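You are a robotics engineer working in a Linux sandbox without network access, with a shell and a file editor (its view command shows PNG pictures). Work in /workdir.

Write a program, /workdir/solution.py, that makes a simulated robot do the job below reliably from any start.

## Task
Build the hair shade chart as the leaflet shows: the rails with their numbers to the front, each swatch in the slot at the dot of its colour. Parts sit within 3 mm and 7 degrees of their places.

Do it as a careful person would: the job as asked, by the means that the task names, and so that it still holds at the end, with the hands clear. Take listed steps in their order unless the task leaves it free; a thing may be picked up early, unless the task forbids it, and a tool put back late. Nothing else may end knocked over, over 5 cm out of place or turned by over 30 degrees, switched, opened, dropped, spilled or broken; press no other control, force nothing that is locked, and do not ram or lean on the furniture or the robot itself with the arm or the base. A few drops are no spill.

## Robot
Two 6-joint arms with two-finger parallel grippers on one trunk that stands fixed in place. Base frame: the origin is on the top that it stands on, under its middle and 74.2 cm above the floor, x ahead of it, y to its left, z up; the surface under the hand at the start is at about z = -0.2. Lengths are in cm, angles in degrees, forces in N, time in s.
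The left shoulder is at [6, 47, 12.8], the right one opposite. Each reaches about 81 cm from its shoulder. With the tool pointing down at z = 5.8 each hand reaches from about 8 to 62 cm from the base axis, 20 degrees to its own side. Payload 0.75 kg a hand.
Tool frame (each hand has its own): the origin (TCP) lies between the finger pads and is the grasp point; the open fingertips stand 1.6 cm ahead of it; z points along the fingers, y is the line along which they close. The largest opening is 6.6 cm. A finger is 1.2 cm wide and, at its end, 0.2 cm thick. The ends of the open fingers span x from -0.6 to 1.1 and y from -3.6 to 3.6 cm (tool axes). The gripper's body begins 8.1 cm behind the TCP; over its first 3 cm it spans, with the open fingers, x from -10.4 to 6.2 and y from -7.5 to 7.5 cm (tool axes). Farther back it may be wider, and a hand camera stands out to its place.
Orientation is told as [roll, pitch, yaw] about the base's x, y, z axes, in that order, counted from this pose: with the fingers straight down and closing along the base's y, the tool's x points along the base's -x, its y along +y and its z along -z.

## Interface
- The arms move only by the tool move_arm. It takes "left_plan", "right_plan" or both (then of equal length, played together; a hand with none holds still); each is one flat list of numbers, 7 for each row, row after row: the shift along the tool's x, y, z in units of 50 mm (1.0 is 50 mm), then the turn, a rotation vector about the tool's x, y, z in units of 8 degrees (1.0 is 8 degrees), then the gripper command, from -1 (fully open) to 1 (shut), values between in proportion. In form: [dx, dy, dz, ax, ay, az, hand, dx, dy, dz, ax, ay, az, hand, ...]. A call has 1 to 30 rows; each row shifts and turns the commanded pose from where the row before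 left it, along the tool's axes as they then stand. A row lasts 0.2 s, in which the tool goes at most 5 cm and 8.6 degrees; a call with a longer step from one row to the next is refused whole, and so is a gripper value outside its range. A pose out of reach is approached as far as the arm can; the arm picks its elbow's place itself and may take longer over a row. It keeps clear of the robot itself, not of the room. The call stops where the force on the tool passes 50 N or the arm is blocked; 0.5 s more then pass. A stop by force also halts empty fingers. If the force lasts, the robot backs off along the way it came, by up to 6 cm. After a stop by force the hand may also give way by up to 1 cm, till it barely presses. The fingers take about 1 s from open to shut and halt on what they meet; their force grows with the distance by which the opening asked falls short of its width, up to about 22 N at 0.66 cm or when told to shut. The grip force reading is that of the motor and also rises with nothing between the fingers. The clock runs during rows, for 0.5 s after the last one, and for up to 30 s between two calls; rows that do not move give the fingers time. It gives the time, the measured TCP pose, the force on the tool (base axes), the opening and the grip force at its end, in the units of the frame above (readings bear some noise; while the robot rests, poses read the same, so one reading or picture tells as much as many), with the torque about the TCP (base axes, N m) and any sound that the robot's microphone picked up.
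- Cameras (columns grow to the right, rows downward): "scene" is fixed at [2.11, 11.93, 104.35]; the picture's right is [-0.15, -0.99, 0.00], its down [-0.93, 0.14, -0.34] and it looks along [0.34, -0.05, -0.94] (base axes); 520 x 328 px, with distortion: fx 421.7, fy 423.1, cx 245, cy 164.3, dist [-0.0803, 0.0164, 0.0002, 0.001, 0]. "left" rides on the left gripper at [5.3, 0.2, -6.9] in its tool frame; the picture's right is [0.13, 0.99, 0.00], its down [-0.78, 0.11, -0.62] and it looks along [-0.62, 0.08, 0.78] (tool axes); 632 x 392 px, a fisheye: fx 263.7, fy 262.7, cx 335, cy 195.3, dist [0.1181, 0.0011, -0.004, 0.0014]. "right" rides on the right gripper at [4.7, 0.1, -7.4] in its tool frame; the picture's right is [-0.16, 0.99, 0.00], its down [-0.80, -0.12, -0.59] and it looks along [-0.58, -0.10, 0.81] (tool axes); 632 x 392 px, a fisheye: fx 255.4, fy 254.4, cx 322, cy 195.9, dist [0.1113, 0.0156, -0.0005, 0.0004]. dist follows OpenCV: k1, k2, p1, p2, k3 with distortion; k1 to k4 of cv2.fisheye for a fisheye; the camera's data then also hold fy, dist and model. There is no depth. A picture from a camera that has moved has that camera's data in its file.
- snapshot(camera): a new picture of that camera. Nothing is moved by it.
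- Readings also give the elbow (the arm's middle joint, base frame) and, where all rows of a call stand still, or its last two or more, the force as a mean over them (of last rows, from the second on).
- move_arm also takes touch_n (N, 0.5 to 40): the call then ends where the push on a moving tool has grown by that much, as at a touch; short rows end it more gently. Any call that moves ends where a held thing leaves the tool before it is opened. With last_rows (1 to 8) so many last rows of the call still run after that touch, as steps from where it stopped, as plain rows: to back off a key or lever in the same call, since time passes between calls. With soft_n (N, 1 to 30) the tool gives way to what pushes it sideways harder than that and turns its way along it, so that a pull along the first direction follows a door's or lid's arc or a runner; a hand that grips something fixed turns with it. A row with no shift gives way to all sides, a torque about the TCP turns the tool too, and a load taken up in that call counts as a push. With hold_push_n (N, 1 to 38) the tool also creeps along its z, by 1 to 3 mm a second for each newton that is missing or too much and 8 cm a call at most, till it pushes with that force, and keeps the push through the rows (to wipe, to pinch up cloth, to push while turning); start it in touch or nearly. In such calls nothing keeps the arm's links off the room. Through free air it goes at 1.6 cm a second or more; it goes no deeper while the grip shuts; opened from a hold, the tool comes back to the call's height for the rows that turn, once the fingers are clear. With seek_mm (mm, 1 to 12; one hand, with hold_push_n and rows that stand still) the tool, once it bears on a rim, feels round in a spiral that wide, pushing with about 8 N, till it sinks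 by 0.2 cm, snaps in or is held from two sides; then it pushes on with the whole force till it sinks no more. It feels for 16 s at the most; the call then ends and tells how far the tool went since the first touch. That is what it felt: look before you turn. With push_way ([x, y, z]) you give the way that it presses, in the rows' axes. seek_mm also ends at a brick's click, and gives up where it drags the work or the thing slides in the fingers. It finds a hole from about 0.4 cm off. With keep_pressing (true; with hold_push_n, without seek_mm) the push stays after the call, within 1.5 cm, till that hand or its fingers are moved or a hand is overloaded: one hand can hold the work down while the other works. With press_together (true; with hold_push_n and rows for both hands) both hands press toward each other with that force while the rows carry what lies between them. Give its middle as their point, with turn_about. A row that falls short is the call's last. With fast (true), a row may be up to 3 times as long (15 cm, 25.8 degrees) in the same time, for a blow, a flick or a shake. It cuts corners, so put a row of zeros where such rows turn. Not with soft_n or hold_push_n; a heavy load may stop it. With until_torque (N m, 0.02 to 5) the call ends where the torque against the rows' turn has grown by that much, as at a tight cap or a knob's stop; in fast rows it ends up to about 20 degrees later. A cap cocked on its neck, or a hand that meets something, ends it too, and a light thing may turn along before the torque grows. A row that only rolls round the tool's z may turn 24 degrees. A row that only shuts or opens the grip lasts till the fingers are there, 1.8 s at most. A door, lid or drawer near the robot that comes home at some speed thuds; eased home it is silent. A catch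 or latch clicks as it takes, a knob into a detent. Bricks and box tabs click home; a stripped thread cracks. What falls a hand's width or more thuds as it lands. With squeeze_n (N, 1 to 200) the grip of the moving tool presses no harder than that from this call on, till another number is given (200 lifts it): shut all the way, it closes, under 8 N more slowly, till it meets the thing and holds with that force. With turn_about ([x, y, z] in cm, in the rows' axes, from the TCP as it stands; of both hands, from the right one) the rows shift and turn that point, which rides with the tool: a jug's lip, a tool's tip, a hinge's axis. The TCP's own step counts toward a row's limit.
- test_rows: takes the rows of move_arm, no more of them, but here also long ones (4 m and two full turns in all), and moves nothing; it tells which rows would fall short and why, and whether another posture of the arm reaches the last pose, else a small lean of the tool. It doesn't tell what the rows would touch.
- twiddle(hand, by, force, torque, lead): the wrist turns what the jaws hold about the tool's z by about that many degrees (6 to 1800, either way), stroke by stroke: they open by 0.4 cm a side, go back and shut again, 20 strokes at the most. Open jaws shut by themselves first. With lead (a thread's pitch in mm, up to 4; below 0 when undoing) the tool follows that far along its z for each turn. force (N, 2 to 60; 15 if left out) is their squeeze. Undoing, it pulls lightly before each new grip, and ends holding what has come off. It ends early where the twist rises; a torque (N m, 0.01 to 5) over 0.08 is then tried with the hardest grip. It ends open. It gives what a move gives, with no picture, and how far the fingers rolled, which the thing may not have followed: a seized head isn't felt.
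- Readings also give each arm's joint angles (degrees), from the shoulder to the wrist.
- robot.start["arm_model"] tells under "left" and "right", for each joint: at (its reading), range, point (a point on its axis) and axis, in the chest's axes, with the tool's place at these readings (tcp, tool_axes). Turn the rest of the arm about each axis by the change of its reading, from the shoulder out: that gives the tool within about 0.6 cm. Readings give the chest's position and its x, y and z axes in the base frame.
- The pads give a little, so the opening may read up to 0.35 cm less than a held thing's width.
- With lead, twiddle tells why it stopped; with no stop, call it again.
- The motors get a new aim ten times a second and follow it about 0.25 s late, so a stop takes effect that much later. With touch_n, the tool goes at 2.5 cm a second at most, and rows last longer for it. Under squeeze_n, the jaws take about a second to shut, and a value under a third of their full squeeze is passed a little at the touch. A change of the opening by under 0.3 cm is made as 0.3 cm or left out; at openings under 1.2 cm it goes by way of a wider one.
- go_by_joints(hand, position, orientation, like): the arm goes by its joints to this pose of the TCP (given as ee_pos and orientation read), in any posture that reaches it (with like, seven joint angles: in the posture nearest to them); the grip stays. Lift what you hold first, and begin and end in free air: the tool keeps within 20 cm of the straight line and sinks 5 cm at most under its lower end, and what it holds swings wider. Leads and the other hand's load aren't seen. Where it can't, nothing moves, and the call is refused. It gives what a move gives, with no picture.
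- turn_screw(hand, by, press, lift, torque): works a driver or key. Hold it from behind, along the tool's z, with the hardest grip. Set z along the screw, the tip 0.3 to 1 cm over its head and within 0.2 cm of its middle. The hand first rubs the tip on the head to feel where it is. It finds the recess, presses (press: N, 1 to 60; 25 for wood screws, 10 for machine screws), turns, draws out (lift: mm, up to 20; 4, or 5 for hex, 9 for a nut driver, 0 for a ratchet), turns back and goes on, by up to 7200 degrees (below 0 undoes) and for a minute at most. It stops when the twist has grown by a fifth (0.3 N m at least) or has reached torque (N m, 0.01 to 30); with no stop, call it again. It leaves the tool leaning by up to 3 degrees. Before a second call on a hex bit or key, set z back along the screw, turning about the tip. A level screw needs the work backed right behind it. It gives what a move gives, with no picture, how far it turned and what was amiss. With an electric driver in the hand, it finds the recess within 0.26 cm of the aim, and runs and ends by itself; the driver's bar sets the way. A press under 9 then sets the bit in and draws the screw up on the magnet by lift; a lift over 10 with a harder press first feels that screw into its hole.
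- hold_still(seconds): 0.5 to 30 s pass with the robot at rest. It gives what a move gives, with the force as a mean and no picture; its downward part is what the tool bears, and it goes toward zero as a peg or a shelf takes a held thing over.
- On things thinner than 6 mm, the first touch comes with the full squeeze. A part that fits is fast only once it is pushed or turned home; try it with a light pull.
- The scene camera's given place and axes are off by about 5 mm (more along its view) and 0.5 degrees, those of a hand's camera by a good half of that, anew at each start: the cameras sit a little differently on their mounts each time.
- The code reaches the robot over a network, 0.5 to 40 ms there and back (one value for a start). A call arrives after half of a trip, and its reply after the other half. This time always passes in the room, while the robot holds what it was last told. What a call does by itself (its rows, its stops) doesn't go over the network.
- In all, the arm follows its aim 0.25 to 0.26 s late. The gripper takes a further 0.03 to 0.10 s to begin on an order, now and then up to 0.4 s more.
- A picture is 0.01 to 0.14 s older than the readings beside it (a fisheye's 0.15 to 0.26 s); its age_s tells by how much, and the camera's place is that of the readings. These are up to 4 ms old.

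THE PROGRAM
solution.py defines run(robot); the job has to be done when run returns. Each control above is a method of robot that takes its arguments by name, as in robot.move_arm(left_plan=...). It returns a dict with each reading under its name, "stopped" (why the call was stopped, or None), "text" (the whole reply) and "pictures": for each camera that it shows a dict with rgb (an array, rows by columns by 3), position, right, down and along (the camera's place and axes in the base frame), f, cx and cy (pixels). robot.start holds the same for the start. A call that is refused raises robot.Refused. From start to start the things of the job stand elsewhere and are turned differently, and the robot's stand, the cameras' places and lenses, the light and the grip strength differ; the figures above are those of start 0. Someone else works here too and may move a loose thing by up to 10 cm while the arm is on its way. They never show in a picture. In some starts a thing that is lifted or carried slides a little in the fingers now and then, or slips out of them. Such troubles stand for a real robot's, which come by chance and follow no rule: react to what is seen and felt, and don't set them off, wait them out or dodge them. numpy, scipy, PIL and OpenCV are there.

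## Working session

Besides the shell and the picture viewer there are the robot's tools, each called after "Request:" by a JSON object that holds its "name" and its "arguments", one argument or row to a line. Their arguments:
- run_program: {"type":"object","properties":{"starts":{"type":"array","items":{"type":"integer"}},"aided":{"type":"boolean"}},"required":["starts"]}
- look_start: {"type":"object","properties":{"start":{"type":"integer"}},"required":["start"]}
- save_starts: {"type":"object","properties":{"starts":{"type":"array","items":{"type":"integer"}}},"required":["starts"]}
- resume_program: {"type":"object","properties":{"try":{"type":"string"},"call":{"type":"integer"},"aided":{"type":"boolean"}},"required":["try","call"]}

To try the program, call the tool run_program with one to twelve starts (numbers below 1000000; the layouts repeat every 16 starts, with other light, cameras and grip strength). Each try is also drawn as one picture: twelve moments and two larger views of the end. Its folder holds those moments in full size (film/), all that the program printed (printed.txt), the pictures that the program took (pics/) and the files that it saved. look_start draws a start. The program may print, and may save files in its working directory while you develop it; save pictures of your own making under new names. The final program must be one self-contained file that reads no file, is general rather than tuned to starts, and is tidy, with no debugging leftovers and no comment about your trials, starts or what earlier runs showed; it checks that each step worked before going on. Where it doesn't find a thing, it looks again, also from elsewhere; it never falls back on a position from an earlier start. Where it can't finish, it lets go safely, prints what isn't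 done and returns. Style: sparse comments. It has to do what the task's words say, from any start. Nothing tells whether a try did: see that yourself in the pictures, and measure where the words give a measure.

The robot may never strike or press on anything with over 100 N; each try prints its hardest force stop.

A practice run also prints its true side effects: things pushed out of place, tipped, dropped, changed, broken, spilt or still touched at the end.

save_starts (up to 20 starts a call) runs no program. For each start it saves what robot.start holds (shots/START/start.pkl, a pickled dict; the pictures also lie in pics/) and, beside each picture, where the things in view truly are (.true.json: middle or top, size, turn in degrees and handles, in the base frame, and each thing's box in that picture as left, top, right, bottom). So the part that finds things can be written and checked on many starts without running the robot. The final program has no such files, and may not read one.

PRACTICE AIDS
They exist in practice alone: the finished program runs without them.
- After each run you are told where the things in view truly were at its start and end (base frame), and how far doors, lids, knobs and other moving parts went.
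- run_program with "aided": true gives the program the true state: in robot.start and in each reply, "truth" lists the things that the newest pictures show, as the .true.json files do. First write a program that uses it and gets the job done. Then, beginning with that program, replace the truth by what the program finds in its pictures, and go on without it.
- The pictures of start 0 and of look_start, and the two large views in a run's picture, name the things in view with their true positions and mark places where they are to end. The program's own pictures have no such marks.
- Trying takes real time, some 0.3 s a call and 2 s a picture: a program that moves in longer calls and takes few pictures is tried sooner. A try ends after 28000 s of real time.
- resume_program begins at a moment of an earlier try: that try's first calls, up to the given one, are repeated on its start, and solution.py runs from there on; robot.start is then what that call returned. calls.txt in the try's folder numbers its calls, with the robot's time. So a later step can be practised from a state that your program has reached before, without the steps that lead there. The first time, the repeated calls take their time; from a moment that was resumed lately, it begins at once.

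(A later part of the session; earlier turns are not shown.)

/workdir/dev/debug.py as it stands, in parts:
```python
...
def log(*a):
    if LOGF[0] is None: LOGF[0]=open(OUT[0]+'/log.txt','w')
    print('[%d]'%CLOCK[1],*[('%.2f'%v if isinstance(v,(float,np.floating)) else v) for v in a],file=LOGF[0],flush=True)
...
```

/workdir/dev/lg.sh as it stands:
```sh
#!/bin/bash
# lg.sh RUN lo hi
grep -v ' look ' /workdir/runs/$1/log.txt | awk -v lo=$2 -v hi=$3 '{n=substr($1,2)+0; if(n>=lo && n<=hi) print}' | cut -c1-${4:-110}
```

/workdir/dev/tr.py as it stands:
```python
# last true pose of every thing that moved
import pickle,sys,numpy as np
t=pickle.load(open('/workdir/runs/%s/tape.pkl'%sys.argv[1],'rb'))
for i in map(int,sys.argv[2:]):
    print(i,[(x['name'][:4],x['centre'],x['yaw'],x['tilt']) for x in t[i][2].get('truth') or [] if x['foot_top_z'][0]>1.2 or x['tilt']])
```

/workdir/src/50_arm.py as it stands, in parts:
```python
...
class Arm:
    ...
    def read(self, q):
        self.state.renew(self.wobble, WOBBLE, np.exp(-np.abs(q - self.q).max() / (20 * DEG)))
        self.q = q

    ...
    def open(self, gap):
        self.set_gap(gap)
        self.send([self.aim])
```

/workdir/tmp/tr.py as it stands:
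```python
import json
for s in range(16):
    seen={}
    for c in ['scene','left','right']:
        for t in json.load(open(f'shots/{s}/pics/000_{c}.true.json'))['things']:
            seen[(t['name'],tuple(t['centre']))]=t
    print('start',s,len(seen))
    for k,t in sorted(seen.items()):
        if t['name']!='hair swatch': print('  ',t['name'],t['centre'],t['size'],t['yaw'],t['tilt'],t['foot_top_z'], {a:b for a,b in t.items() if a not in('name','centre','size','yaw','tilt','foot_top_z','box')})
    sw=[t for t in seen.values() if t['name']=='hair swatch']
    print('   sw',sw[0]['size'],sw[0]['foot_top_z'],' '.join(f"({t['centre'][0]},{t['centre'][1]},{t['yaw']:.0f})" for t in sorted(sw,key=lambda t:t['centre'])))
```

Request:
{"name": "run_program", "arguments": {
  "starts": [0,1,2,3,4,5,6,7,8,9,10,11],
  "aided": true
}}

```text
start 0: the program ran to its end; ended at 1220 s after 546 calls; force stops 0; side effects: none; picture: runs/016_start0/film.png
truly, at the start (base frame, cm): header sign middle [45.9, 39.4, 5.9], turned 96.0 degrees; natural shade rail middle [38.5, 39.6, 1.4], turned 88.0 degrees; hair swatch middle [37.3, -13.0, 4.1], turned 96.0 degrees; hair swatch middle [29.8, -23.3, 4.1], turned -84.0 degrees; hair swatch middle [38.2, -22.5, 4.1], turned 90.0 degrees; hair swatch middle [28.8, -13.8, 4.1], turned -84.0 degrees; hair swatch middle [38.7, -27.2, 4.1], turned -84.0 degrees; warm shade rail middle [29.1, 39.0, 1.4], turned 96.0 degrees; hair swatch middle [45.7, -12.1, 4.1], turned 96.0 degrees; hair swatch middle [45.2, -7.4, 4.1], turned 96.0 degrees; hair swatch middle [29.3, -18.5, 4.1], turned -84.0 degrees; hair swatch middle [30.3, -28.0, 4.1], turned -84.0 degrees; hair swatch middle [39.7, -16.6, 4.1], turned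 94.0 degrees; cool shade rail middle [22.2, 38.4, 1.4], turned -84.0 degrees; hair swatch middle [46.6, -21.6, 4.1], turned 96.0 degrees; hair swatch middle [28.4, -9.0, 4.1], turned -84.0 degrees
truly, at the end (base frame, cm): header sign middle [43.0, 11.4, 11.1], turned 96.0 degrees; natural shade rail middle [29.6, 10.1, 2.8], turned -84.0 degrees; hair swatch middle [29.2, 18.8, 6.0], turned 96.0 degrees; hair swatch middle [29.6, 14.5, 6.0], turned -84.0 degrees; hair swatch middle [30.0, 10.1, 6.0], turned 95.0 degrees; hair swatch middle [30.4, 5.8, 6.0], turned -84.0 degrees; hair swatch middle [30.9, 1.4, 6.0], turned -85.0 degrees; warm shade rail middle [34.7, 10.5, 4.8], turned -84.0 degrees; hair swatch middle [34.2, 19.3, 8.0], turned 96.0 degrees; hair swatch middle [34.7, 14.9, 8.0], turned 95.0 degrees; hair swatch middle [35.1, 10.5, 8.0], turned -84.0 degrees; hair swatch middle [35.5, 6.2, 8.0], turned -84.0 degrees; hair swatch middle [35.9, 1.8, 8.0], turned 96.0 degrees; cool shade rail middle [39.6, 11.1, 6.8], turned -84.0 degrees; hair swatch middle [39.2, 19.8, 10.0], turned 96.0 degrees; hair swatch middle [39.6, 15.5, 10.0], turned -84.0 degrees

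start 1: the program ran to its end; ended at 1146 s after 507 calls; force stops 0; side effects: none; picture: runs/016_start1/film.png
truly, at the start (base frame, cm): header sign middle [43.7, 38.6, 5.3], turned 96.0 degrees; natural shade rail middle [37.5, 38.1, 0.9], turned 106.0 degrees; hair swatch middle [37.5, -18.3, 3.5], turned 96.0 degrees; hair swatch middle [29.7, -23.7, 3.5], turned -84.0 degrees; hair swatch middle [40.5, -25.5, 3.5], turned -110.0 degrees; hair swatch middle [28.8, -14.4, 3.5], turned -84.0 degrees; hair swatch middle [45.2, -12.8, 3.5], turned 96.0 degrees; warm shade rail middle [30.4, 37.5, 0.9], turned 98.0 degrees; hair swatch middle [48.6, -25.6, 3.5], turned 89.0 degrees; hair swatch middle [37.9, -22.9, 3.5], turned -84.0 degrees; hair swatch middle [29.2, -19.0, 3.5], turned -84.0 degrees; hair swatch middle [30.1, -28.3, 3.5], turned -84.0 degrees; hair swatch middle [36.6, -9.0, 3.5], turned 96.0 degrees; cool shade rail middle [22.4, 36.6, 0.9], turned -84.0 degrees; hair swatch middle [46.1, -22.1, 3.5], turned -84.0 degrees; hair swatch middle [28.3, -9.8, 3.5], turned -84.0 degrees
truly, at the end (base frame, cm): header sign middle [42.8, 10.3, 10.3], turned 95.0 degrees; natural shade rail middle [29.6, 8.9, 2.2], turned -85.0 degrees; hair swatch middle [29.2, 17.5, 5.3], turned 96.0 degrees; hair swatch middle [29.6, 13.2, 5.3], turned -85.0 degrees; hair swatch middle [30.0, 9.0, 5.3], turned -84.0 degrees; hair swatch middle [30.4, 4.7, 5.3], turned -85.0 degrees; hair swatch middle [30.8, 0.4, 5.3], turned 95.0 degrees; warm shade rail middle [34.4, 9.5, 4.2], turned -85.0 degrees; hair swatch middle [34.0, 18.0, 7.2], turned 95.0 degrees; hair swatch middle [34.4, 13.8, 7.2], turned -85.0 degrees; hair swatch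 middle [34.8, 9.5, 7.2], turned -85.0 degrees; hair swatch middle [35.2, 5.2, 7.2], turned -85.0 degrees; hair swatch middle [35.6, 1.0, 7.2], turned 95.0 degrees; cool shade rail middle [39.3, 9.8, 6.1], turned -84.0 degrees; hair swatch middle [38.9, 18.4, 9.2], turned -84.0 degrees; hair swatch middle [39.3, 14.2, 9.2], turned -84.0 degrees

start 2: the program ran to its end; ended at 184 s after 84 calls; force stops 0; side effects: none; picture: runs/016_start2/film.png
truly, at the start (base frame, cm): header sign middle [42.6, 32.9, 5.3], turned 96.0 degrees; natural shade rail middle [30.5, 30.5, 0.9], turned 96.0 degrees; hair swatch middle [41.0, -33.5, 3.5], turned 97.0 degrees; hair swatch middle [32.0, -29.8, 3.5], turned -83.0 degrees; hair swatch middle [39.2, -19.3, 3.5], turned -83.0 degrees; hair swatch middle [30.8, -20.4, 3.5], turned -83.0 degrees; hair swatch middle [44.8, -14.1, 3.5], turned 98.0 degrees; warm shade rail middle [36.6, 33.1, 0.9], turned 97.0 degrees; hair swatch middle [38.6, -14.6, 3.5], turned 97.0 degrees; hair swatch middle [38.1, -27.9, 3.5], turned -90.0 degrees; hair swatch middle [31.4, -25.1, 3.5], turned -83.0 degrees; hair swatch middle [32.6, -34.5, 3.5], turned -83.0 degrees; hair swatch middle [47.5, -18.3, 3.5], turned -83.0 degrees; cool shade rail middle [22.8, 31.4, 0.9], turned -83.0 degrees; hair swatch middle [47.2, -33.9, 3.5], turned 87.0 degrees; hair swatch middle [30.2, -15.7, 3.5], turned -83.0 degrees
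truly, at the end (base frame, cm): header sign middle [44.6, 5.2, 10.5], turned 97.0 degrees; natural shade rail middle [31.0, 3.5, 2.2], turned -83.0 degrees; hair swatch middle [41.0, -33.5, 3.5], turned 97.0 degrees; hair swatch middle [32.0, -29.8, 3.5], turned -83.0 degrees; hair swatch middle [39.2, -19.3, 3.5], turned -83.0 degrees; hair swatch middle [30.8, -20.4, 3.5], turned -83.0 degrees; hair swatch middle [44.8, -14.1, 3.5], turned 98.0 degrees; warm shade rail middle [28.4, 34.3, 0.9], turned 97.0 degrees; hair swatch middle [38.6, -14.6, 3.5], turned 97.0 degrees; hair swatch middle [38.1, -27.9, 3.5], turned -90.0 degrees; hair swatch middle [31.4, -25.1, 3.5], turned -83.0 degrees; hair swatch middle [32.6, -34.5, 3.5], turned -83.0 degrees; hair swatch middle [47.5, -18.3, 3.5], turned -83.0 degrees; cool shade rail middle [22.8, 31.4, 0.9], turned -83.0 degrees; hair swatch middle [47.2, -33.9, 3.5], turned 87.0 degrees; hair swatch middle [30.2, -15.7, 3.5], turned -83.0 degrees
    def main(robot): build(World(robot))
                     ~~~~~^^^^^^^^^^^^^^
  File "solution.py", line 1363, in build
    install(world, thing)
    ~~~~~~~^^^^^^^^^^^^^^
  File "solution.py", line 1355, in install
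    carry(world, plan_step(world, thing), thing)
    ~~~~~^^^^^^^^^^^^^^^^^^^^^^^^^^^^^^^^^^^^^^^
  File "solution.py", line 1435, in g
    r=f(*a,**k)
  File "solution.py", line 1349, in carry
    take(world, plan, thing)
    ~~~~^^^^^^^^^^^^^^^^^^^^
  File "solution.py", line 1254, in take
    raise Setback('it is not where it was')
<run_path>.Setback: it is not where it was

start 3: the program ran to its end; ended at 178 s after 80 calls; force stops 0; side effects: none; picture: runs/016_start3/film.png
truly, at the start (base frame, cm): header sign middle [36.7, 26.9, 5.1], turned 102.0 degrees; natural shade rail middle [31.2, 24.8, 0.9], turned 93.0 degrees; hair swatch middle [37.3, -28.6, 3.4], turned 102.0 degrees; hair swatch middle [30.4, -34.7, 3.4], turned -78.0 degrees; hair swatch middle [35.3, -19.8, 3.4], turned 102.0 degrees; hair swatch middle [28.5, -25.9, 3.4], turned -78.0 degrees; hair swatch middle [39.2, -37.5, 3.4], turned 102.0 degrees; warm shade rail middle [22.9, 23.8, 0.9], turned 102.0 degrees; hair swatch middle [44.7, -36.0, 3.4], turned 108.0 degrees; hair swatch middle [44.1, -22.5, 3.4], turned -78.0 degrees; hair swatch middle [29.4, -30.3, 3.4], turned -78.0 degrees; hair swatch middle [31.4, -39.2, 3.4], turned -78.0 degrees; hair swatch middle [46.1, -31.3, 3.4], turned -79.0 degrees; cool shade rail middle [16.4, 22.4, 0.9], turned -78.0 degrees; hair swatch middle [36.3, -24.2, 3.4], turned 102.0 degrees; hair swatch middle [27.5, -21.5, 3.4], turned -78.0 degrees
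truly, at the end (base frame, cm): header sign middle [39.0, -0.7, 10.0], turned 102.0 degrees; natural shade rail middle [26.6, -3.3, 2.2], turned -78.0 degrees; hair swatch middle [37.3, -28.6, 3.4], turned 102.0 degrees; hair swatch middle [30.4, -34.7, 3.4], turned -78.0 degrees; hair swatch middle [35.3, -19.8, 3.4], turned 102.0 degrees; hair swatch middle [28.5, -25.9, 3.4], turned -78.0 degrees; hair swatch middle [39.2, -37.5, 3.4], turned 102.0 degrees; warm shade rail middle [29.0, 23.2, 0.9], turned 98.0 degrees; hair swatch middle [44.7, -36.0, 3.4], turned 108.0 degrees; hair swatch middle [44.1, -22.5, 3.4], turned -78.0 degrees; hair swatch middle [29.4, -30.3, 3.4], turned -78.0 degrees; hair swatch middle [31.4, -39.2, 3.4], turned -78.0 degrees; hair swatch middle [46.1, -31.3, 3.4], turned -79.0 degrees; cool shade rail middle [16.4, 22.4, 0.9], turned -78.0 degrees; hair swatch middle [36.3, -24.2, 3.4], turned 102.0 degrees; hair swatch middle [27.5, -21.5, 3.4], turned -78.0 degrees
    def main(robot): build(World(robot))
                     ~~~~~^^^^^^^^^^^^^^
  File "solution.py", line 1363, in build
    install(world, thing)
    ~~~~~~~^^^^^^^^^^^^^^
  File "solution.py", line 1355, in install
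    carry(world, plan_step(world, thing), thing)
    ~~~~~^^^^^^^^^^^^^^^^^^^^^^^^^^^^^^^^^^^^^^^
  File "solution.py", line 1435, in g
    r=f(*a,**k)
  File "solution.py", line 1349, in carry
    take(world, plan, thing)
    ~~~~^^^^^^^^^^^^^^^^^^^^
  File "solution.py", line 1254, in take
    raise Setback('it is not where it was')
<run_path>.Setback: it is not where it was

start 4: the program ran to its end; ended at 545 s after 250 calls; force stops 0; side effects: swatch green is still touched; picture: runs/016_start4/film.png
truly, at the start (base frame, cm): header sign middle [37.0, 28.7, 5.4], turned 99.0 degrees; natural shade rail middle [31.5, 24.8, 1.2], turned -84.0 degrees; hair swatch middle [45.8, -34.7, 3.6], turned 99.0 degrees; hair swatch middle [29.5, -32.8, 3.6], turned -81.0 degrees; hair swatch middle [43.7, -21.5, 3.6], turned 99.0 degrees; hair swatch middle [28.1, -24.0, 3.6], turned -81.0 degrees; hair swatch middle [44.4, -25.9, 3.6], turned 101.0 degrees; warm shade rail middle [25.5, 25.3, 1.2], turned -81.0 degrees; hair swatch middle [35.3, -33.3, 3.6], turned 111.0 degrees; hair swatch middle [38.0, -35.9, 3.6], turned -81.0 degrees; hair swatch middle [28.8, -28.4, 3.6], turned -81.0 degrees; hair swatch middle [30.2, -37.2, 3.6], turned -81.0 degrees; hair swatch middle [35.2, -18.3, 3.6], turned 101.0 degrees; cool shade rail middle [19.0, 24.2, 1.2], turned -81.0 degrees; hair swatch middle [42.2, -30.7, 3.6], turned -75.0 degrees; hair swatch middle [27.4, -19.6, 3.6], turned -81.0 degrees
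truly, at the end (base frame, cm): header sign middle [40.1, 0.4, 10.2], turned 99.0 degrees; natural shade rail middle [27.6, -1.5, 2.5], turned -81.0 degrees; hair swatch middle [45.8, -34.7, 3.6], turned 99.0 degrees; hair swatch middle [29.5, -32.8, 3.6], turned -81.0 degrees; hair swatch middle [43.7, -21.5, 3.6], turned 99.0 degrees; hair swatch middle [28.1, -24.0, 3.6], turned -81.0 degrees; hair swatch middle [44.4, -25.9, 3.6], turned 101.0 degrees; warm shade rail middle [32.1, -0.8, 4.3], turned -81.0 degrees; hair swatch middle [35.3, -33.3, 3.6], turned 111.0 degrees; hair swatch middle [38.0, -35.9, 3.6], turned -81.0 degrees; hair swatch middle [28.8, -28.4, 3.6], turned -81.0 degrees; hair swatch middle [30.2, -37.2, 3.6], turned -81.0 degrees; hair swatch middle [35.2, -18.3, 3.6], turned 101.0 degrees; cool shade rail middle [36.7, -0.1, 6.2], turned -81.0 degrees; hair swatch middle [35.8, 8.0, 9.1], turned -81.0 degrees; hair swatch middle [36.5, 4.0, 9.1], turned -81.0 degrees
^^^^^^^^^
  File "solution.py", line 1370, in build
    install(world, swatch)
    ~~~~~~~^^^^^^^^^^^^^^^
  File "solution.py", line 1355, in install
    carry(world, plan_step(world, thing), thing)
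    ~~~~~^^^^^^^^^^^^^^^^^^^^^^^^^^^^^^^^^^^^^^^
  File "solution.py", line 1435, in g
    r=f(*a,**k)
  File "solution.py", line 1350, in carry
    (insert if plan.spot is None else set_down)(world, plan, thing)
    ~~~~~~~~~~~~~~~~~~~~~~~~~~~~~~~~~~~~~~~~~~~^^^^^^^^^^^^^^^^^^^^
  File "solution.py", line 1339, in insert
    raise Setback('it does not go in')
<run_path>.Setback: it does not go in

start 5: the program ran to its end; ended at 991 s after 447 calls; force stops 0; side effects: none; picture: runs/016_start5/film.png
truly, at the start (base frame, cm): header sign middle [49.8, 32.1, 5.6], turned 85.0 degrees; natural shade rail middle [41.8, 31.1, 1.1], turned -93.0 degrees; hair swatch middle [40.0, -33.9, 3.8], turned -95.0 degrees; hair swatch middle [23.7, -27.6, 3.8], turned -95.0 degrees; hair swatch middle [33.4, -14.2, 3.8], turned -93.0 degrees; hair swatch middle [24.6, -18.1, 3.8], turned -95.0 degrees; hair swatch middle [41.4, -19.7, 3.8], turned 85.0 degrees; warm shade rail middle [35.0, 33.5, 1.1], turned -95.0 degrees; hair swatch middle [40.9, -24.4, 3.8], turned -95.0 degrees; hair swatch middle [38.2, -27.2, 3.8], turned -103.0 degrees; hair swatch middle [24.1, -22.8, 3.8], turned -95.0 degrees; hair swatch middle [23.2, -32.3, 3.8], turned -95.0 degrees; hair swatch middle [32.1, -28.4, 3.8], turned -101.0 degrees; cool shade rail middle [28.1, 34.2, 1.1], turned -95.0 degrees; hair swatch middle [33.0, -18.9, 3.8], turned -95.0 degrees; hair swatch middle [25.0, -13.4, 3.8], turned -95.0 degrees
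truly, at the end (base frame, cm): header sign middle [43.4, 3.8, 10.8], turned 85.0 degrees; natural shade rail middle [29.9, 5.1, 2.5], turned -95.0 degrees; hair swatch middle [31.1, 13.7, 5.7], turned -95.0 degrees; hair swatch middle [30.7, 9.4, 5.7], turned -95.0 degrees; hair swatch middle [30.3, 5.1, 5.7], turned -96.0 degrees; hair swatch middle [29.9, 0.7, 5.7], turned -96.0 degrees; hair swatch middle [29.5, -3.6, 5.7], turned 85.0 degrees; warm shade rail middle [34.9, 4.7, 4.5], turned -95.0 degrees; hair swatch middle [36.1, 13.3, 7.6], turned -95.0 degrees; hair swatch middle [35.7, 9.0, 7.6], turned -97.0 degrees; hair swatch middle [35.3, 4.7, 7.6], turned -95.0 degrees; hair swatch middle [34.9, 0.3, 7.6], turned -95.0 degrees; hair swatch middle [34.5, -4.0, 7.6], turned -95.0 degrees; cool shade rail middle [39.8, 4.2, 6.5], turned -95.0 degrees; hair swatch middle [41.1, 12.9, 9.6], turned -96.0 degrees; hair swatch middle [40.7, 8.5, 9.6], turned -96.0 degrees

start 6: the program ran to its end; ended at 933 s after 429 calls; force stops 0; side effects: none; picture: runs/016_start6/film.png
truly, at the start (base frame, cm): header sign middle [46.6, 30.5, 5.4], turned 88.0 degrees; natural shade rail middle [39.1, 29.1, 1.2], turned -84.0 degrees; hair swatch middle [31.2, -31.7, 3.7], turned -115.0 degrees; hair swatch middle [25.5, -28.3, 3.7], turned -92.0 degrees; hair swatch middle [39.6, -18.0, 3.7], turned 107.0 degrees; hair swatch middle [25.7, -19.2, 3.7], turned -92.0 degrees; hair swatch middle [43.8, -27.9, 3.7], turned -106.0 degrees; warm shade rail middle [32.3, 30.9, 1.2], turned -92.0 degrees; hair swatch middle [38.6, -33.1, 3.7], turned 114.0 degrees; hair swatch middle [33.7, -24.0, 3.7], turned -92.0 degrees; hair swatch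 middle [25.6, -23.8, 3.7], turned -92.0 degrees; hair swatch middle [25.3, -32.9, 3.7], turned -92.0 degrees; hair swatch middle [33.6, -28.6, 3.7], turned -93.0 degrees; cool shade rail middle [25.6, 31.1, 1.2], turned -92.0 degrees; hair swatch middle [42.0, -15.1, 3.7], turned -94.0 degrees; hair swatch middle [25.8, -14.6, 3.7], turned -92.0 degrees
truly, at the end (base frame, cm): header sign middle [42.3, 3.1, 10.4], turned 88.0 degrees; natural shade rail middle [29.3, 3.3, 2.5], turned -92.0 degrees; hair swatch middle [29.7, 3.3, 5.5], turned 88.0 degrees; hair swatch middle [29.6, -0.9, 5.5], turned -92.0 degrees; hair swatch middle [29.5, -5.1, 5.5], turned -91.0 degrees; warm shade rail middle [34.1, 3.2, 4.4], turned -92.0 degrees; hair swatch middle [34.7, 11.6, 7.4], turned 88.0 degrees; hair swatch middle [34.6, 7.4, 7.4], turned -91.0 degrees; hair swatch middle [34.4, 3.2, 7.4], turned -92.0 degrees; hair swatch middle [34.3, -1.0, 7.4], turned -92.0 degrees; hair swatch middle [34.2, -5.2, 7.4], turned -91.0 degrees; cool shade rail middle [38.9, 3.1, 6.3], turned -91.0 degrees; hair swatch middle [39.4, 11.4, 9.3], turned -91.0 degrees; hair swatch middle [39.4, 7.2, 9.3], turned -91.0 degrees; hair swatch middle [39.3, 3.1, 9.3], turned 89.0 degrees; hair swatch middle [39.2, -1.1, 9.3], turned 89.0 degrees

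start 7: the program ran to its end; ended at 1066 s after 479 calls; force stops 0; side effects: none; picture: runs/016_start7/film.png
truly, at the start (base frame, cm): header sign middle [41.9, 24.8, 5.2], turned 95.0 degrees; natural shade rail middle [35.5, 23.5, 1.0], turned -84.0 degrees; hair swatch middle [42.7, -24.6, 3.5], turned 95.0 degrees; hair swatch middle [27.6, -34.8, 3.5], turned -85.0 degrees; hair swatch middle [42.3, -20.1, 3.5], turned 95.0 degrees; hair swatch middle [26.9, -25.9, 3.5], turned -85.0 degrees; hair swatch middle [46.1, -37.6, 3.5], turned 81.0 degrees; warm shade rail middle [27.5, 24.8, 1.0], turned -84.0 degrees; hair swatch middle [40.9, -28.1, 3.5], turned 95.0 degrees; hair swatch middle [35.9, -38.6, 3.5], turned -85.0 degrees; hair swatch middle [27.3, -30.4, 3.5], turned -85.0 degrees; hair swatch middle [28.0, -39.3, 3.5], turned -85.0 degrees; hair swatch middle [35.2, -29.7, 3.5], turned 88.0 degrees; cool shade rail middle [21.4, 23.1, 1.0], turned -85.0 degrees; hair swatch middle [34.4, -20.7, 3.5], turned -85.0 degrees; hair swatch middle [26.5, -21.4, 3.5], turned -85.0 degrees
truly, at the end (base frame, cm): header sign middle [40.7, -2.4, 10.0], turned 95.0 degrees; natural shade rail middle [28.0, -3.5, 2.3], turned -86.0 degrees; hair swatch middle [27.7, 4.8, 5.2], turned 95.0 degrees; hair swatch middle [28.1, 0.7, 5.2], turned -85.0 degrees; hair swatch middle [28.4, -3.4, 5.2], turned 94.0 degrees; hair swatch middle [28.7, -7.5, 5.2], turned -86.0 degrees; hair swatch middle [29.0, -11.6, 5.2], turned 94.0 degrees; warm shade rail middle [32.6, -3.1, 4.2], turned -85.0 degrees; hair swatch middle [32.3, 5.2, 7.1], turned 95.0 degrees; hair swatch middle [32.7, 1.0, 7.1], turned -85.0 degrees; hair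 swatch middle [33.0, -3.0, 7.1], turned -85.0 degrees; hair swatch middle [33.3, -7.1, 7.1], turned -85.0 degrees; hair swatch middle [33.7, -11.3, 7.1], turned 95.0 degrees; cool shade rail middle [37.4, -2.6, 6.0], turned -85.0 degrees; hair swatch middle [37.1, 5.6, 9.0], turned -85.0 degrees; hair swatch middle [37.4, 1.6, 9.0], turned -85.0 degrees

start 8: the program ran to its end; ended at 977 s after 441 calls; force stops 0; side effects: none; picture: runs/016_start8/film.png
truly, at the start (base frame, cm): header sign middle [47.5, 28.2, 5.4], turned 84.0 degrees; natural shade rail middle [32.7, 29.8, 0.9], turned 84.0 degrees; hair swatch middle [28.6, -16.6, 3.6], turned -105.0 degrees; hair swatch middle [20.8, -31.0, 3.6], turned -96.0 degrees; hair swatch middle [29.6, -27.1, 3.6], turned 88.0 degrees; hair swatch middle [21.8, -21.5, 3.6], turned -96.0 degrees; hair swatch middle [27.0, -30.6, 3.6], turned -85.0 degrees; warm shade rail middle [39.5, 30.0, 0.9], turned 90.0 degrees; hair swatch middle [37.5, -32.7, 3.6], turned -96.0 degrees; hair swatch middle [28.6, -36.6, 3.6], turned -96.0 degrees; hair swatch middle [21.3, -26.2, 3.6], turned -96.0 degrees; hair swatch middle [20.3, -35.7, 3.6], turned -96.0 degrees; hair swatch middle [35.9, -27.0, 3.6], turned 76.0 degrees; cool shade rail middle [25.9, 30.5, 0.9], turned -96.0 degrees; hair swatch middle [37.0, -37.5, 3.6], turned -93.0 degrees; hair swatch middle [22.3, -16.8, 3.6], turned -96.0 degrees
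truly, at the end (base frame, cm): header sign middle [40.7, 0.1, 10.5], turned 84.0 degrees; natural shade rail middle [27.3, 1.5, 2.3], turned -96.0 degrees; hair swatch middle [28.7, 10.1, 5.4], turned -96.0 degrees; hair swatch middle [28.2, 5.8, 5.4], turned -96.0 degrees; hair swatch middle [27.7, 1.5, 5.4], turned 84.0 degrees; hair swatch middle [27.2, -2.8, 5.4], turned -96.0 degrees; hair swatch middle [26.7, -7.2, 5.4], turned -97.0 degrees; warm shade rail middle [32.3, 1.0, 4.3], turned -97.0 degrees; hair swatch middle [33.6, 9.6, 7.4], turned -97.0 degrees; hair swatch middle [33.2, 5.3, 7.4], turned -97.0 degrees; hair swatch middle [32.6, 1.0, 7.4], turned -97.0 degrees; hair swatch middle [32.1, -3.3, 7.4], turned -97.0 degrees; hair swatch middle [31.7, -7.7, 7.4], turned 83.0 degrees; cool shade rail middle [37.2, 0.4, 6.3], turned -97.0 degrees; hair swatch middle [38.6, 9.0, 9.4], turned -97.0 degrees; hair swatch middle [38.1, 4.7, 9.4], turned -97.0 degrees

start 9: the program ran to its end; ended at 432 s after 190 calls; force stops 0; side effects: shade cool is still touched; picture: runs/016_start9/film.png
truly, at the start (base frame, cm): header sign middle [48.7, 26.1, 5.6], turned 76.0 degrees; natural shade rail middle [34.8, 31.0, 1.2], turned 72.0 degrees; hair swatch middle [23.5, -25.3, 3.8], turned 76.0 degrees; hair swatch middle [14.3, -27.8, 3.8], turned -104.0 degrees; hair swatch middle [25.8, -16.3, 3.8], turned -104.0 degrees; hair swatch middle [16.6, -18.8, 3.8], turned -104.0 degrees; hair swatch middle [29.2, -36.4, 3.8], turned -102.0 degrees; warm shade rail middle [41.1, 28.1, 1.2], turned 76.0 degrees; hair swatch middle [31.5, -27.4, 3.8], turned -108.0 degrees; hair swatch middle [30.4, -31.9, 3.8], turned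 76.0 degrees; hair swatch middle [15.5, -23.3, 3.8], turned -104.0 degrees; hair swatch middle [13.2, -32.4, 3.8], turned -104.0 degrees; hair swatch middle [21.2, -34.4, 3.8], turned -104.0 degrees; cool shade rail middle [27.9, 31.4, 1.2], turned -104.0 degrees; hair swatch middle [32.7, -22.9, 3.8], turned -102.0 degrees; hair swatch middle [17.8, -14.2, 3.8], turned -104.0 degrees
truly, at the end (base frame, cm): header sign middle [38.3, 1.3, 11.6], turned 76.0 degrees; natural shade rail middle [25.4, 3.0, 2.6], turned -104.0 degrees; hair swatch middle [23.5, -25.3, 3.8], turned 76.0 degrees; hair swatch middle [14.3, -27.8, 3.8], turned -104.0 degrees; hair swatch middle [25.8, -16.3, 3.8], turned -104.0 degrees; hair swatch middle [16.6, -18.8, 3.8], turned -104.0 degrees; hair swatch middle [29.2, -36.4, 3.8], turned -102.0 degrees; warm shade rail middle [30.0, 1.8, 4.5], turned -104.0 degrees; hair swatch middle [31.5, -27.4, 3.8], turned -108.0 degrees; hair swatch middle [30.4, -31.9, 3.8], turned 76.0 degrees; hair swatch middle [15.5, -23.3, 3.8], turned -104.0 degrees; hair swatch middle [13.2, -32.4, 3.8], turned -104.0 degrees; hair swatch middle [21.2, -34.4, 3.8], turned -104.0 degrees; cool shade rail middle [34.7, 0.7, 9.9], turned -104.0 degrees; hair swatch middle [32.7, -22.8, 3.8], turned -102.0 degrees; hair swatch middle [17.8, -14.2, 3.8], turned -104.0 degrees
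^^^^^^^^^^^
  File "solution.py", line 1363, in build
    install(world, thing)
    ~~~~~~~^^^^^^^^^^^^^^
  File "solution.py", line 1355, in install
    carry(world, plan_step(world, thing), thing)
    ~~~~~^^^^^^^^^^^^^^^^^^^^^^^^^^^^^^^^^^^^^^^
  File "solution.py", line 1435, in g
    r=f(*a,**k)
  File "solution.py", line 1350, in carry
    (insert if plan.spot is None else set_down)(world, plan, thing)
    ~~~~~~~~~~~~~~~~~~~~~~~~~~~~~~~~~~~~~~~~~~~^^^^^^^^^^^^^^^^^^^^
  File "solution.py", line 1339, in insert
    raise Setback('it does not go in')
<run_path>.Setback: it does not go in

start 10: the program ran to its end; ended at 70 s after 35 calls; force stops 0; side effects: none; picture: runs/016_start10/film.png
truly, at the start (base frame, cm): header sign middle [48.3, 29.6, 5.2], turned 80.0 degrees; natural shade rail middle [41.0, 29.2, 0.8], turned 73.0 degrees; hair swatch middle [35.1, -24.9, 3.4], turned 74.0 degrees; hair swatch middle [18.0, -26.6, 3.4], turned -100.0 degrees; hair swatch middle [27.8, -18.9, 3.4], turned 85.0 degrees; hair swatch middle [19.6, -17.4, 3.4], turned -100.0 degrees; hair swatch middle [35.9, -20.3, 3.4], turned -107.0 degrees; warm shade rail middle [34.7, 33.2, 0.8], turned 83.0 degrees; hair swatch middle [36.7, -15.7, 3.4], turned 80.0 degrees; hair swatch middle [33.4, -34.1, 3.4], turned 80.0 degrees; hair swatch middle [18.8, -22.0, 3.4], turned -100.0 degrees; hair swatch middle [17.2, -31.2, 3.4], turned -100.0 degrees; hair swatch middle [26.1, -28.0, 3.4], turned -100.0 degrees; cool shade rail middle [27.2, 33.4, 0.8], turned -100.0 degrees; hair swatch middle [34.3, -29.5, 3.4], turned -100.0 degrees; hair swatch middle [20.5, -12.8, 3.4], turned -100.0 degrees
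truly, at the end (base frame, cm): header sign middle [48.3, 29.6, 5.2], turned 80.0 degrees; natural shade rail middle [41.0, 29.2, 0.8], turned 73.0 degrees; hair swatch middle [35.1, -24.9, 3.4], turned 74.0 degrees; hair swatch middle [18.0, -26.6, 3.4], turned -100.0 degrees; hair swatch middle [27.8, -18.9, 3.4], turned 85.0 degrees; hair swatch middle [19.6, -17.4, 3.4], turned -100.0 degrees; hair swatch middle [35.9, -20.3, 3.4], turned -107.0 degrees; warm shade rail middle [34.7, 33.2, 0.8], turned 83.0 degrees; hair swatch middle [36.7, -15.7, 3.4], turned 80.0 degrees; hair swatch middle [33.4, -34.1, 3.4], turned 80.0 degrees; hair swatch middle [18.8, -22.0, 3.4], turned -100.0 degrees; hair swatch middle [17.2, -31.2, 3.4], turned -100.0 degrees; hair swatch middle [26.1, -28.0, 3.4], turned -100.0 degrees; cool shade rail middle [27.2, 33.4, 0.8], turned -100.0 degrees; hair swatch middle [34.3, -29.5, 3.4], turned -100.0 degrees; hair swatch middle [20.5, -12.8, 3.4], turned -100.0 degrees
    def main(robot): build(World(robot))
                     ~~~~~^^^^^^^^^^^^^^
  File "solution.py", line 1363, in build
    install(world, thing)
    ~~~~~~~^^^^^^^^^^^^^^
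  File "solution.py", line 1355, in install
    carry(world, plan_step(world, thing), thing)
    ~~~~~^^^^^^^^^^^^^^^^^^^^^^^^^^^^^^^^^^^^^^^
  File "solution.py", line 1435, in g
    r=f(*a,**k)
  File "solution.py", line 1349, in carry
    take(world, plan, thing)
    ~~~~^^^^^^^^^^^^^^^^^^^^
  File "solution.py", line 1254, in take
    raise Setback('it is not where it was')
<run_path>.Setback: it is not where it was

start 11: the program ran to its end; ended at 126 s after 60 calls; force stops 0; side effects: the hand isn't clear of shade natural; picture: runs/016_start11/film.png
truly, at the start (base frame, cm): header sign middle [50.4, 25.8, 6.1], turned 81.0 degrees; natural shade rail middle [36.3, 28.5, 1.6], turned 78.0 degrees; hair swatch middle [27.1, -27.6, 4.2], turned 81.0 degrees; hair swatch middle [20.5, -31.3, 4.2], turned -99.0 degrees; hair swatch middle [38.5, -24.7, 4.2], turned -99.0 degrees; hair swatch middle [22.1, -22.0, 4.2], turned -99.0 degrees; hair swatch middle [33.9, -37.5, 4.2], turned 77.0 degrees; warm shade rail middle [42.5, 26.1, 1.6], turned 72.0 degrees; hair swatch middle [28.0, -37.3, 4.2], turned 74.0 degrees; hair swatch middle [37.1, -19.6, 4.2], turned 88.0 degrees; hair swatch middle [21.3, -26.6, 4.2], turned -99.0 degrees; hair swatch middle [19.8, -35.9, 4.2], turned -99.0 degrees; hair swatch middle [37.7, -29.4, 4.2], turned -94.0 degrees; cool shade rail middle [29.1, 29.3, 1.6], turned -99.0 degrees; hair swatch middle [30.3, -23.4, 4.2], turned -99.0 degrees; hair swatch middle [22.9, -17.4, 4.2], turned -99.0 degrees
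truly, at the end (base frame, cm): header sign middle [42.0, -1.7, 11.2], turned 81.0 degrees; natural shade rail middle [35.2, 31.3, 1.6], turned 77.0 degrees; hair swatch middle [27.1, -27.6, 4.2], turned 81.0 degrees; hair swatch middle [20.5, -31.3, 4.2], turned -99.0 degrees; hair swatch middle [38.5, -24.7, 4.2], turned -99.0 degrees; hair swatch middle [22.1, -22.0, 4.2], turned -99.0 degrees; hair swatch middle [33.9, -37.5, 4.2], turned 77.0 degrees; warm shade rail middle [42.5, 26.1, 1.6], turned 72.0 degrees; hair swatch middle [28.0, -37.3, 4.2], turned 74.0 degrees; hair swatch middle [37.1, -19.6, 4.2], turned 88.0 degrees; hair swatch middle [21.3, -26.6, 4.2], turned -99.0 degrees; hair swatch middle [19.8, -35.9, 4.2], turned -99.0 degrees; hair swatch middle [37.7, -29.4, 4.2], turned -94.0 degrees; cool shade rail middle [29.1, 29.3, 1.6], turned -99.0 degrees; hair swatch middle [30.3, -23.4, 4.2], turned -99.0 degrees; hair swatch middle [22.8, -17.4, 4.2], turned -99.0 degrees
    def main(robot): build(World(robot))
                     ~~~~~^^^^^^^^^^^^^^
  File "solution.py", line 1363, in build
    install(world, thing)
    ~~~~~~~^^^^^^^^^^^^^^
  File "solution.py", line 1355, in install
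    carry(world, plan_step(world, thing), thing)
    ~~~~~^^^^^^^^^^^^^^^^^^^^^^^^^^^^^^^^^^^^^^^
  File "solution.py", line 1435, in g
    r=f(*a,**k)
  File "solution.py", line 1349, in carry
    take(world, plan, thing)
    ~~~~^^^^^^^^^^^^^^^^^^^^
  File "solution.py", line 1254, in take
    raise Setback('it is not where it was')
<run_path>.Setback: it is not where it was
```

View /workdir/runs/016_start0/film.png

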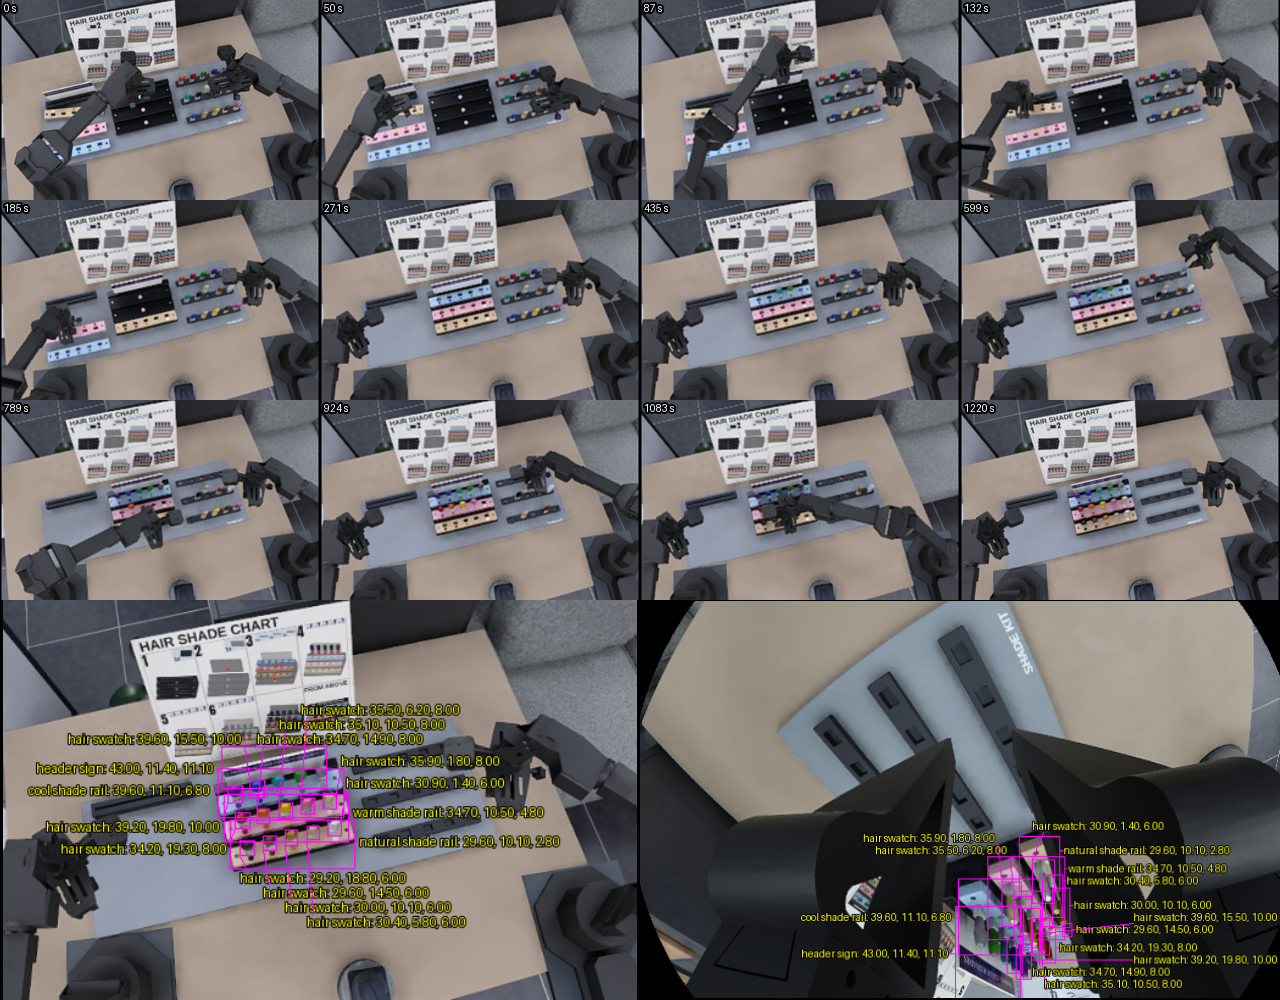

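```bash
cd /workdir && cat > dev/sum.py <<'E'
# sum.py RUNPREFIX : one line a start: attempts for each carry
import sys,glob,re
for d in sorted(glob.glob('/workdir/runs/%s*'%sys.argv[1]),key=lambda s:(s.split('_start')[0],int(s.split('start')[-1]))):
    out='';real=''
    try: L=open(d+'/log.txt').read().split('\n')
    except OSError: continue
    for l in L:
        w=l.split()
        if len(w)<2: continue
        if w[1]=='=====': out+=' '+w[2][:3]+('>' if 'spot' in l else '')
        elif w[1]=='OUT': out+='x%s'%(w[0] if not out.endswith(('x',']')) else '')
        elif w[1]=='REPLY': out+='!'
        elif w[1]=='SETBACK': out+='{%s %s}'%(w[0],' '.join(w[2:]))
        elif w[1]=='real': real=' '.join(w)
    print(d.split('/')[-1],out,real)
E
python3 dev/sum.py 016
```

```text
016_start0  hea nat war coo gre> gre tea> tea blu> blu pur> pur grex[289] ora> ora red> red yel pin cre bla> bla bro gol bei whi [546] real 1785 cpu 47
016_start1  hea nat war coo blu> blu pur> pur tea> tea grex[244] gre ora> ora red> red yel pin cre bla bro gol bei whix[496] [507] real 1824 cpu 42
016_start2  hea nat war [84] real 256 cpu 14
016_start3  hea nat war [80] real 264 cpu 14
016_start4  hea nat war coo pur> pur blux[174] tea grex[217]xxxxx [250] real 873 cpu 28
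016_start5  hea nat war coo pur> purx[151] blu tea gre gre red> red ora yel pin cre bla bro gol bei whi [447] real 1615 cpu 36
016_start6  hea nat war coo pur> pur blu tea gre gre redx[244] ora yel pin cre bla bro gol bei whi [429] real 1572 cpu 36
016_start7  hea natx[72] war coo pur blux[160] tea grex[203] gre red ora yelx[285] pin crex[327]x blax[362] bro gol beix[425] whix[449]xxx [479] real 1771 cpu 37
016_start8  heax[48] natx[82] war coo pur blu tea gre gre red ora yel pin cre bla bro gol bei whi [441] real 1519 cpu 34
016_start9  heax[54]x nat war coox[143]xxxxx [190] real 697 cpu 20
016_start10  hea [35] real 92 cpu 12
016_start11  hea nat [60] real 186 cpu 12
```

```bash
cd /workdir && bash dev/lg.sh 016_start9 30 82 130; python3 dev/tr.py 016_start9 52 62 70 73 74 76
```

```text
[31] ===== header sign left c0.4 [0.0, 0.0, 8.7] w0.5 sp2.0 lean 18 cam 1 roll 0 
[36]   go [-0.02  0.02 -0.01] [0.8, 1.2, 1.5]
[37]   go [-0.00  0.07  0.10] [1.3, -0.4, 1.6]
[38]   go [ 0.12 -0.12  0.10] [0.7, 0.2, 1.7]
[41]   go [-0.19  0.05 -0.25] [0.6, -0.5, -2.3]
[42] watch 0.40 0.79 [ 0.02  0.29 -0.08  3.91 -0.08  0.52]
[43]   air  [-0.21  0.86  1.34] [-0.13  0.80  2.77] [-3.3, 5.1, -3.3]
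[44] watch 0.40 0.86 [ 0.02  0.29 -0.13  3.43  0.09  0.16]
[45]   air  [ 0.06  0.54  0.79] [ 0.03  0.50  2.02] [0.8, 0.0, 1.3]
[46]   air  [ 0.09  0.61  0.38] [ 0.03  0.57  1.73] [4.4, -7.1, 1.4]
[47]   air  [-0.20  0.80  0.43] [-0.06  0.74  1.88] [-3.1, 5.5, -2.6]
[48]   air  [-0.05  0.68  0.08] [-0.05  0.63  1.53] [-4.2, 5.3, -2.6]
[50]   push [ 0.30 -0.22 -0.36] [ 0.18 -0.27  0.94] [5.0, -6.2, 2.2] [-0.1, 0.0, 0.06]
[51] watch 0.40 0.80 [ 0.02  0.30 -0.16  5.02 -0.07  0.53]
[53]   push [-0.04 -0.68  0.23] [ 0.03 -0.69 -0.17] [2.5, -4.8, 5.3] [0.3, -0.16, 0.01]
[54] watch 0.40 0.71 [ 0.02  0.29 -0.17  8.37 -0.20  0.21]
[54] OUT
[55]   air  [-0.03  0.67  1.43] [ 0.12  0.62  2.84] [-3.2, 4.8, -2.8]
[56] watch 0.40 0.84 [ 0.03  0.28 -0.21  7.05  0.10  0.05]
[57]   air  [ 0.23  0.80  0.56] [ 0.03  0.75  1.87] [0.9, -0.6, 1.1]
[58]   air  [ 0.01  0.89  0.37] [-0.10  0.83  1.90] [0.4, 0.7, -0.7]
[59]   air  [ 0.04  0.77  0.32] [ 0.01  0.72  1.78] [0.8, -1.2, -1.1]
[60]   air  [ 0.13  0.62  0.01] [ 0.09  0.57  1.34] [6.3, -5.5, 1.1]
[62]   push [-0.19 -0.55 -0.15] [-0.12 -0.58  1.07] [4.3, -5.9, 3.2] [-0.05, 0.06, 0.0]
[63] watch 0.40 0.85 [ 0.03  0.27 -0.24  7.14  0.20  0.08]
[65]   push [-0.08 -0.59 -0.24] [-0.04 -0.60 -0.51] [0.9, -1.5, 1.1] [-0.18, -0.1, 0.07]
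[66] watch 0.40 0.76 [ 0.03  0.18 -0.30  3.78 -0.21  0.16]
[66] OUT
[68]   air  [-0.25  0.59  1.57] [-0.08  0.54  2.98] [-4.2, 5.4, -3.3]
[69] watch 0.40 0.79 [ 0.04  0.13 -0.33  3.55  0.01 -0.10]
[70]   air  [ 0.06  0.59  0.33] [ 0.04  0.54  1.71] [5.3, -5.6, 1.3]
[71]   air  [ 0.07  0.73  0.46] [-0.00  0.68  1.87] [4.7, -6.5, 1.5]
[72]   air  [-0.14  0.85  0.08] [-0.15  0.80  1.54] [-1.4, 1.1, -1.2]
[73]   air  [ 0.30  0.26  0.80] [ 0.35  0.22  2.02] [0.2, -2.0, 0.5]
[75]   push [-0.04  0.27 -0.86] [-0.09  0.21  0.64] [5.3, -5.6, 1.2] [0.01, 0.08, 0.05]
[76] watch 0.40 0.81 [ 0.04  0.08 -0.35  3.50 -0.16 -0.19]
[78]   push [-0.14  0.39 -0.74] [-0.13  0.39 -0.78] [1.7, -3.7, 0.2] [-0.05, -0.19, 0.01]
[79] watch 0.40 0.86 [ 0.03  0.06 -0.38  5.55 -0.25 -0.29]
[79] IN
[81]   go [-0.28  0.17 -0.13] [-4.4, 4.3, -1.8]
[82] placed 0.89 [-0.00  0.01 -0.00  0.54 -2.62 -0.20] stand [-0.02  0.01  0.06]
[82] ===== natural rail left c-0.5 [-1.1, 0.0, 0.8] w1.7 sp0.8 lean 0 cam 1 roll 0 
52 [('head', [37.7, -1.4, 12.4], 74.0, 1)]
62 [('head', [37.7, -1.6, 12.8], 75.0, 3)]
70 [('head', [38.2, -0.3, 13.5], 76.0, 6)]
73 [('head', [38.3, -0.6, 13.9], 76.0, 6)]
74 [('head', [38.2, -0.1, 12.9], 76.0, 6)]
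76 [('head', [38.1, -0.7, 12.4], 76.0, 6)]
```

```bash
cd /workdir && bash dev/lg.sh 016_start4 198 232 130; python3 dev/tr.py 016_start4 210 214 216
```

```text
[198]   push [ 0.05 -0.19 -0.38] [-3.6, -5.2, -1.5] [0.05, 0.02, 0.04]
[199] watch 1.14 0.81 [ 0.01  0.03  0.04  1.12  0.02 -0.86]
[199] IN
[201]   go [ 0.10  0.12  0.22] [-2.7, -5.7, -1.9]
[202] placed 0.80 [ 0.03  0.00 -0.14 -0.40  0.08 -0.29] stand [-0.01  0.14 -0.16]
[202] ===== green swatch right c3.0 [0.0, 0.0, 4.6] w1.2 sp0.6 lean 0 cam 1 roll 9 
[205]   go [ 0.01 -0.00  0.15] [-1.3, 0.0, -0.1]
[206]   go [-0.04 -0.02 -0.15] [0.4, 0.3, 1.0]
[207]   go [ 0.02  0.03 -0.01] [0.3, -0.3, 0.8]
[210]   go [-0.11 -0.02 -0.09] [-0.6, 0.3, -1.7]
[211] watch 1.14 0.85 [ 0.01 -0.02  0.03 -0.28  0.45  0.21]
[212]   air  [ 0.25  0.11  1.44] [-2.0, -2.8, 0.0]
[213] watch 1.14 0.84 [ 0.01 -0.04  0.07 -0.09  0.32  0.32]
[214]   air  [ 0.30  0.45  0.48] [-1.0, -1.8, 0.6]
[215]   push [ 0.08 -0.01 -0.14] [-4.0, -4.9, 2.7] [-0.06, 0.02, 0.0]
[216]   push [ 0.18  0.25  0.06] [-0.3, -2.7, 1.8] [-0.09, 0.05, 0.03]
[217] watch 1.14 0.85 [ 0.01 -0.01  0.06  2.61 -0.62  0.22]
[217] OUT
[218]   air  [ 0.33  0.38  1.05] [2.9, 4.4, 0.5]
[219] watch 1.14 0.87 [ 0.01 -0.02  0.12  2.64 -0.67  0.28]
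[220]   air  [ 0.27  0.43  0.67] [1.4, 2.3, 0.1]
[221]   push [-0.06 -0.14 -0.37] [-3.0, -2.3, -0.6] [-0.02, 0.0, 0.0]
[222]   push [-0.04 -0.14 -0.18] [-3.1, -4.1, -1.9] [0.06, 0.01, 0.02]
[223] watch 1.14 0.80 [ 0.01 -0.01  0.12  4.16 -1.25  0.15]
[223] OUT
[224]   air  [ 0.34  0.31  1.24] [3.5, 4.5, 0.9]
[225] watch 1.14 0.81 [ 0.02 -0.02  0.17  4.13 -1.14  0.16]
[226]   air  [ 0.21  0.24  0.49] [0.0, 0.2, 0.9]
[227]   push [ 0.09 -0.02 -0.03] [-2.8, -4.6, 2.2] [-0.07, 0.01, -0.01]
[228]   push [ 0.24  0.20  0.21] [-0.8, -4.4, 0.9] [-0.06, 0.01, 0.03]
[229] watch 1.14 0.81 [ 0.02 -0.01  0.15  4.58 -1.89 -0.02]
[229] OUT
[230]   air  [ 0.34  0.39  1.34] [1.3, 3.1, -0.1]
[231] watch 1.14 0.82 [ 0.02 -0.03  0.22  4.47 -1.96  0.06]
[232]   air  [ 0.39  0.42  0.67] [3.9, 5.3, 0.0]
210 [('head', [39.8, 0.4, 10.2], 99.0, 3), ('natu', [27.5, -1.6, 2.5], -81.0, 0), ('warm', [32.1, -0.8, 4.3], -81.0, 0), ('cool', [36.7, -0.2, 6.2], -81.0, 0), ('hair', [35.8, 8.0, 9.1], -81.0, 0), ('hair', [36.4, 4.0, 9.1], -81.0, 0)]
214 [('head', [39.8, 0.4, 10.2], 99.0, 3), ('natu', [27.5, -1.6, 2.5], -81.0, 0), ('warm', [32.1, -0.8, 4.3], -81.0, 0), ('cool', [36.7, -0.2, 6.2], -81.0, 0), ('hair', [35.8, 8.0, 9.1], -81.0, 0), ('hair', [36.4, 4.0, 9.1], -81.0, 0)]
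216 [('head', [39.8, 0.4, 10.2], 99.0, 3), ('natu', [27.5, -1.6, 2.5], -81.0, 0), ('warm', [32.1, -0.8, 4.3], -81.0, 0), ('cool', [36.8, -0.1, 6.2], -81.0, 0), ('hair', [35.9, 8.0, 9.1], -81.0, 0), ('hair', [36.5, 4.0, 9.1], -81.0, 0)]
```

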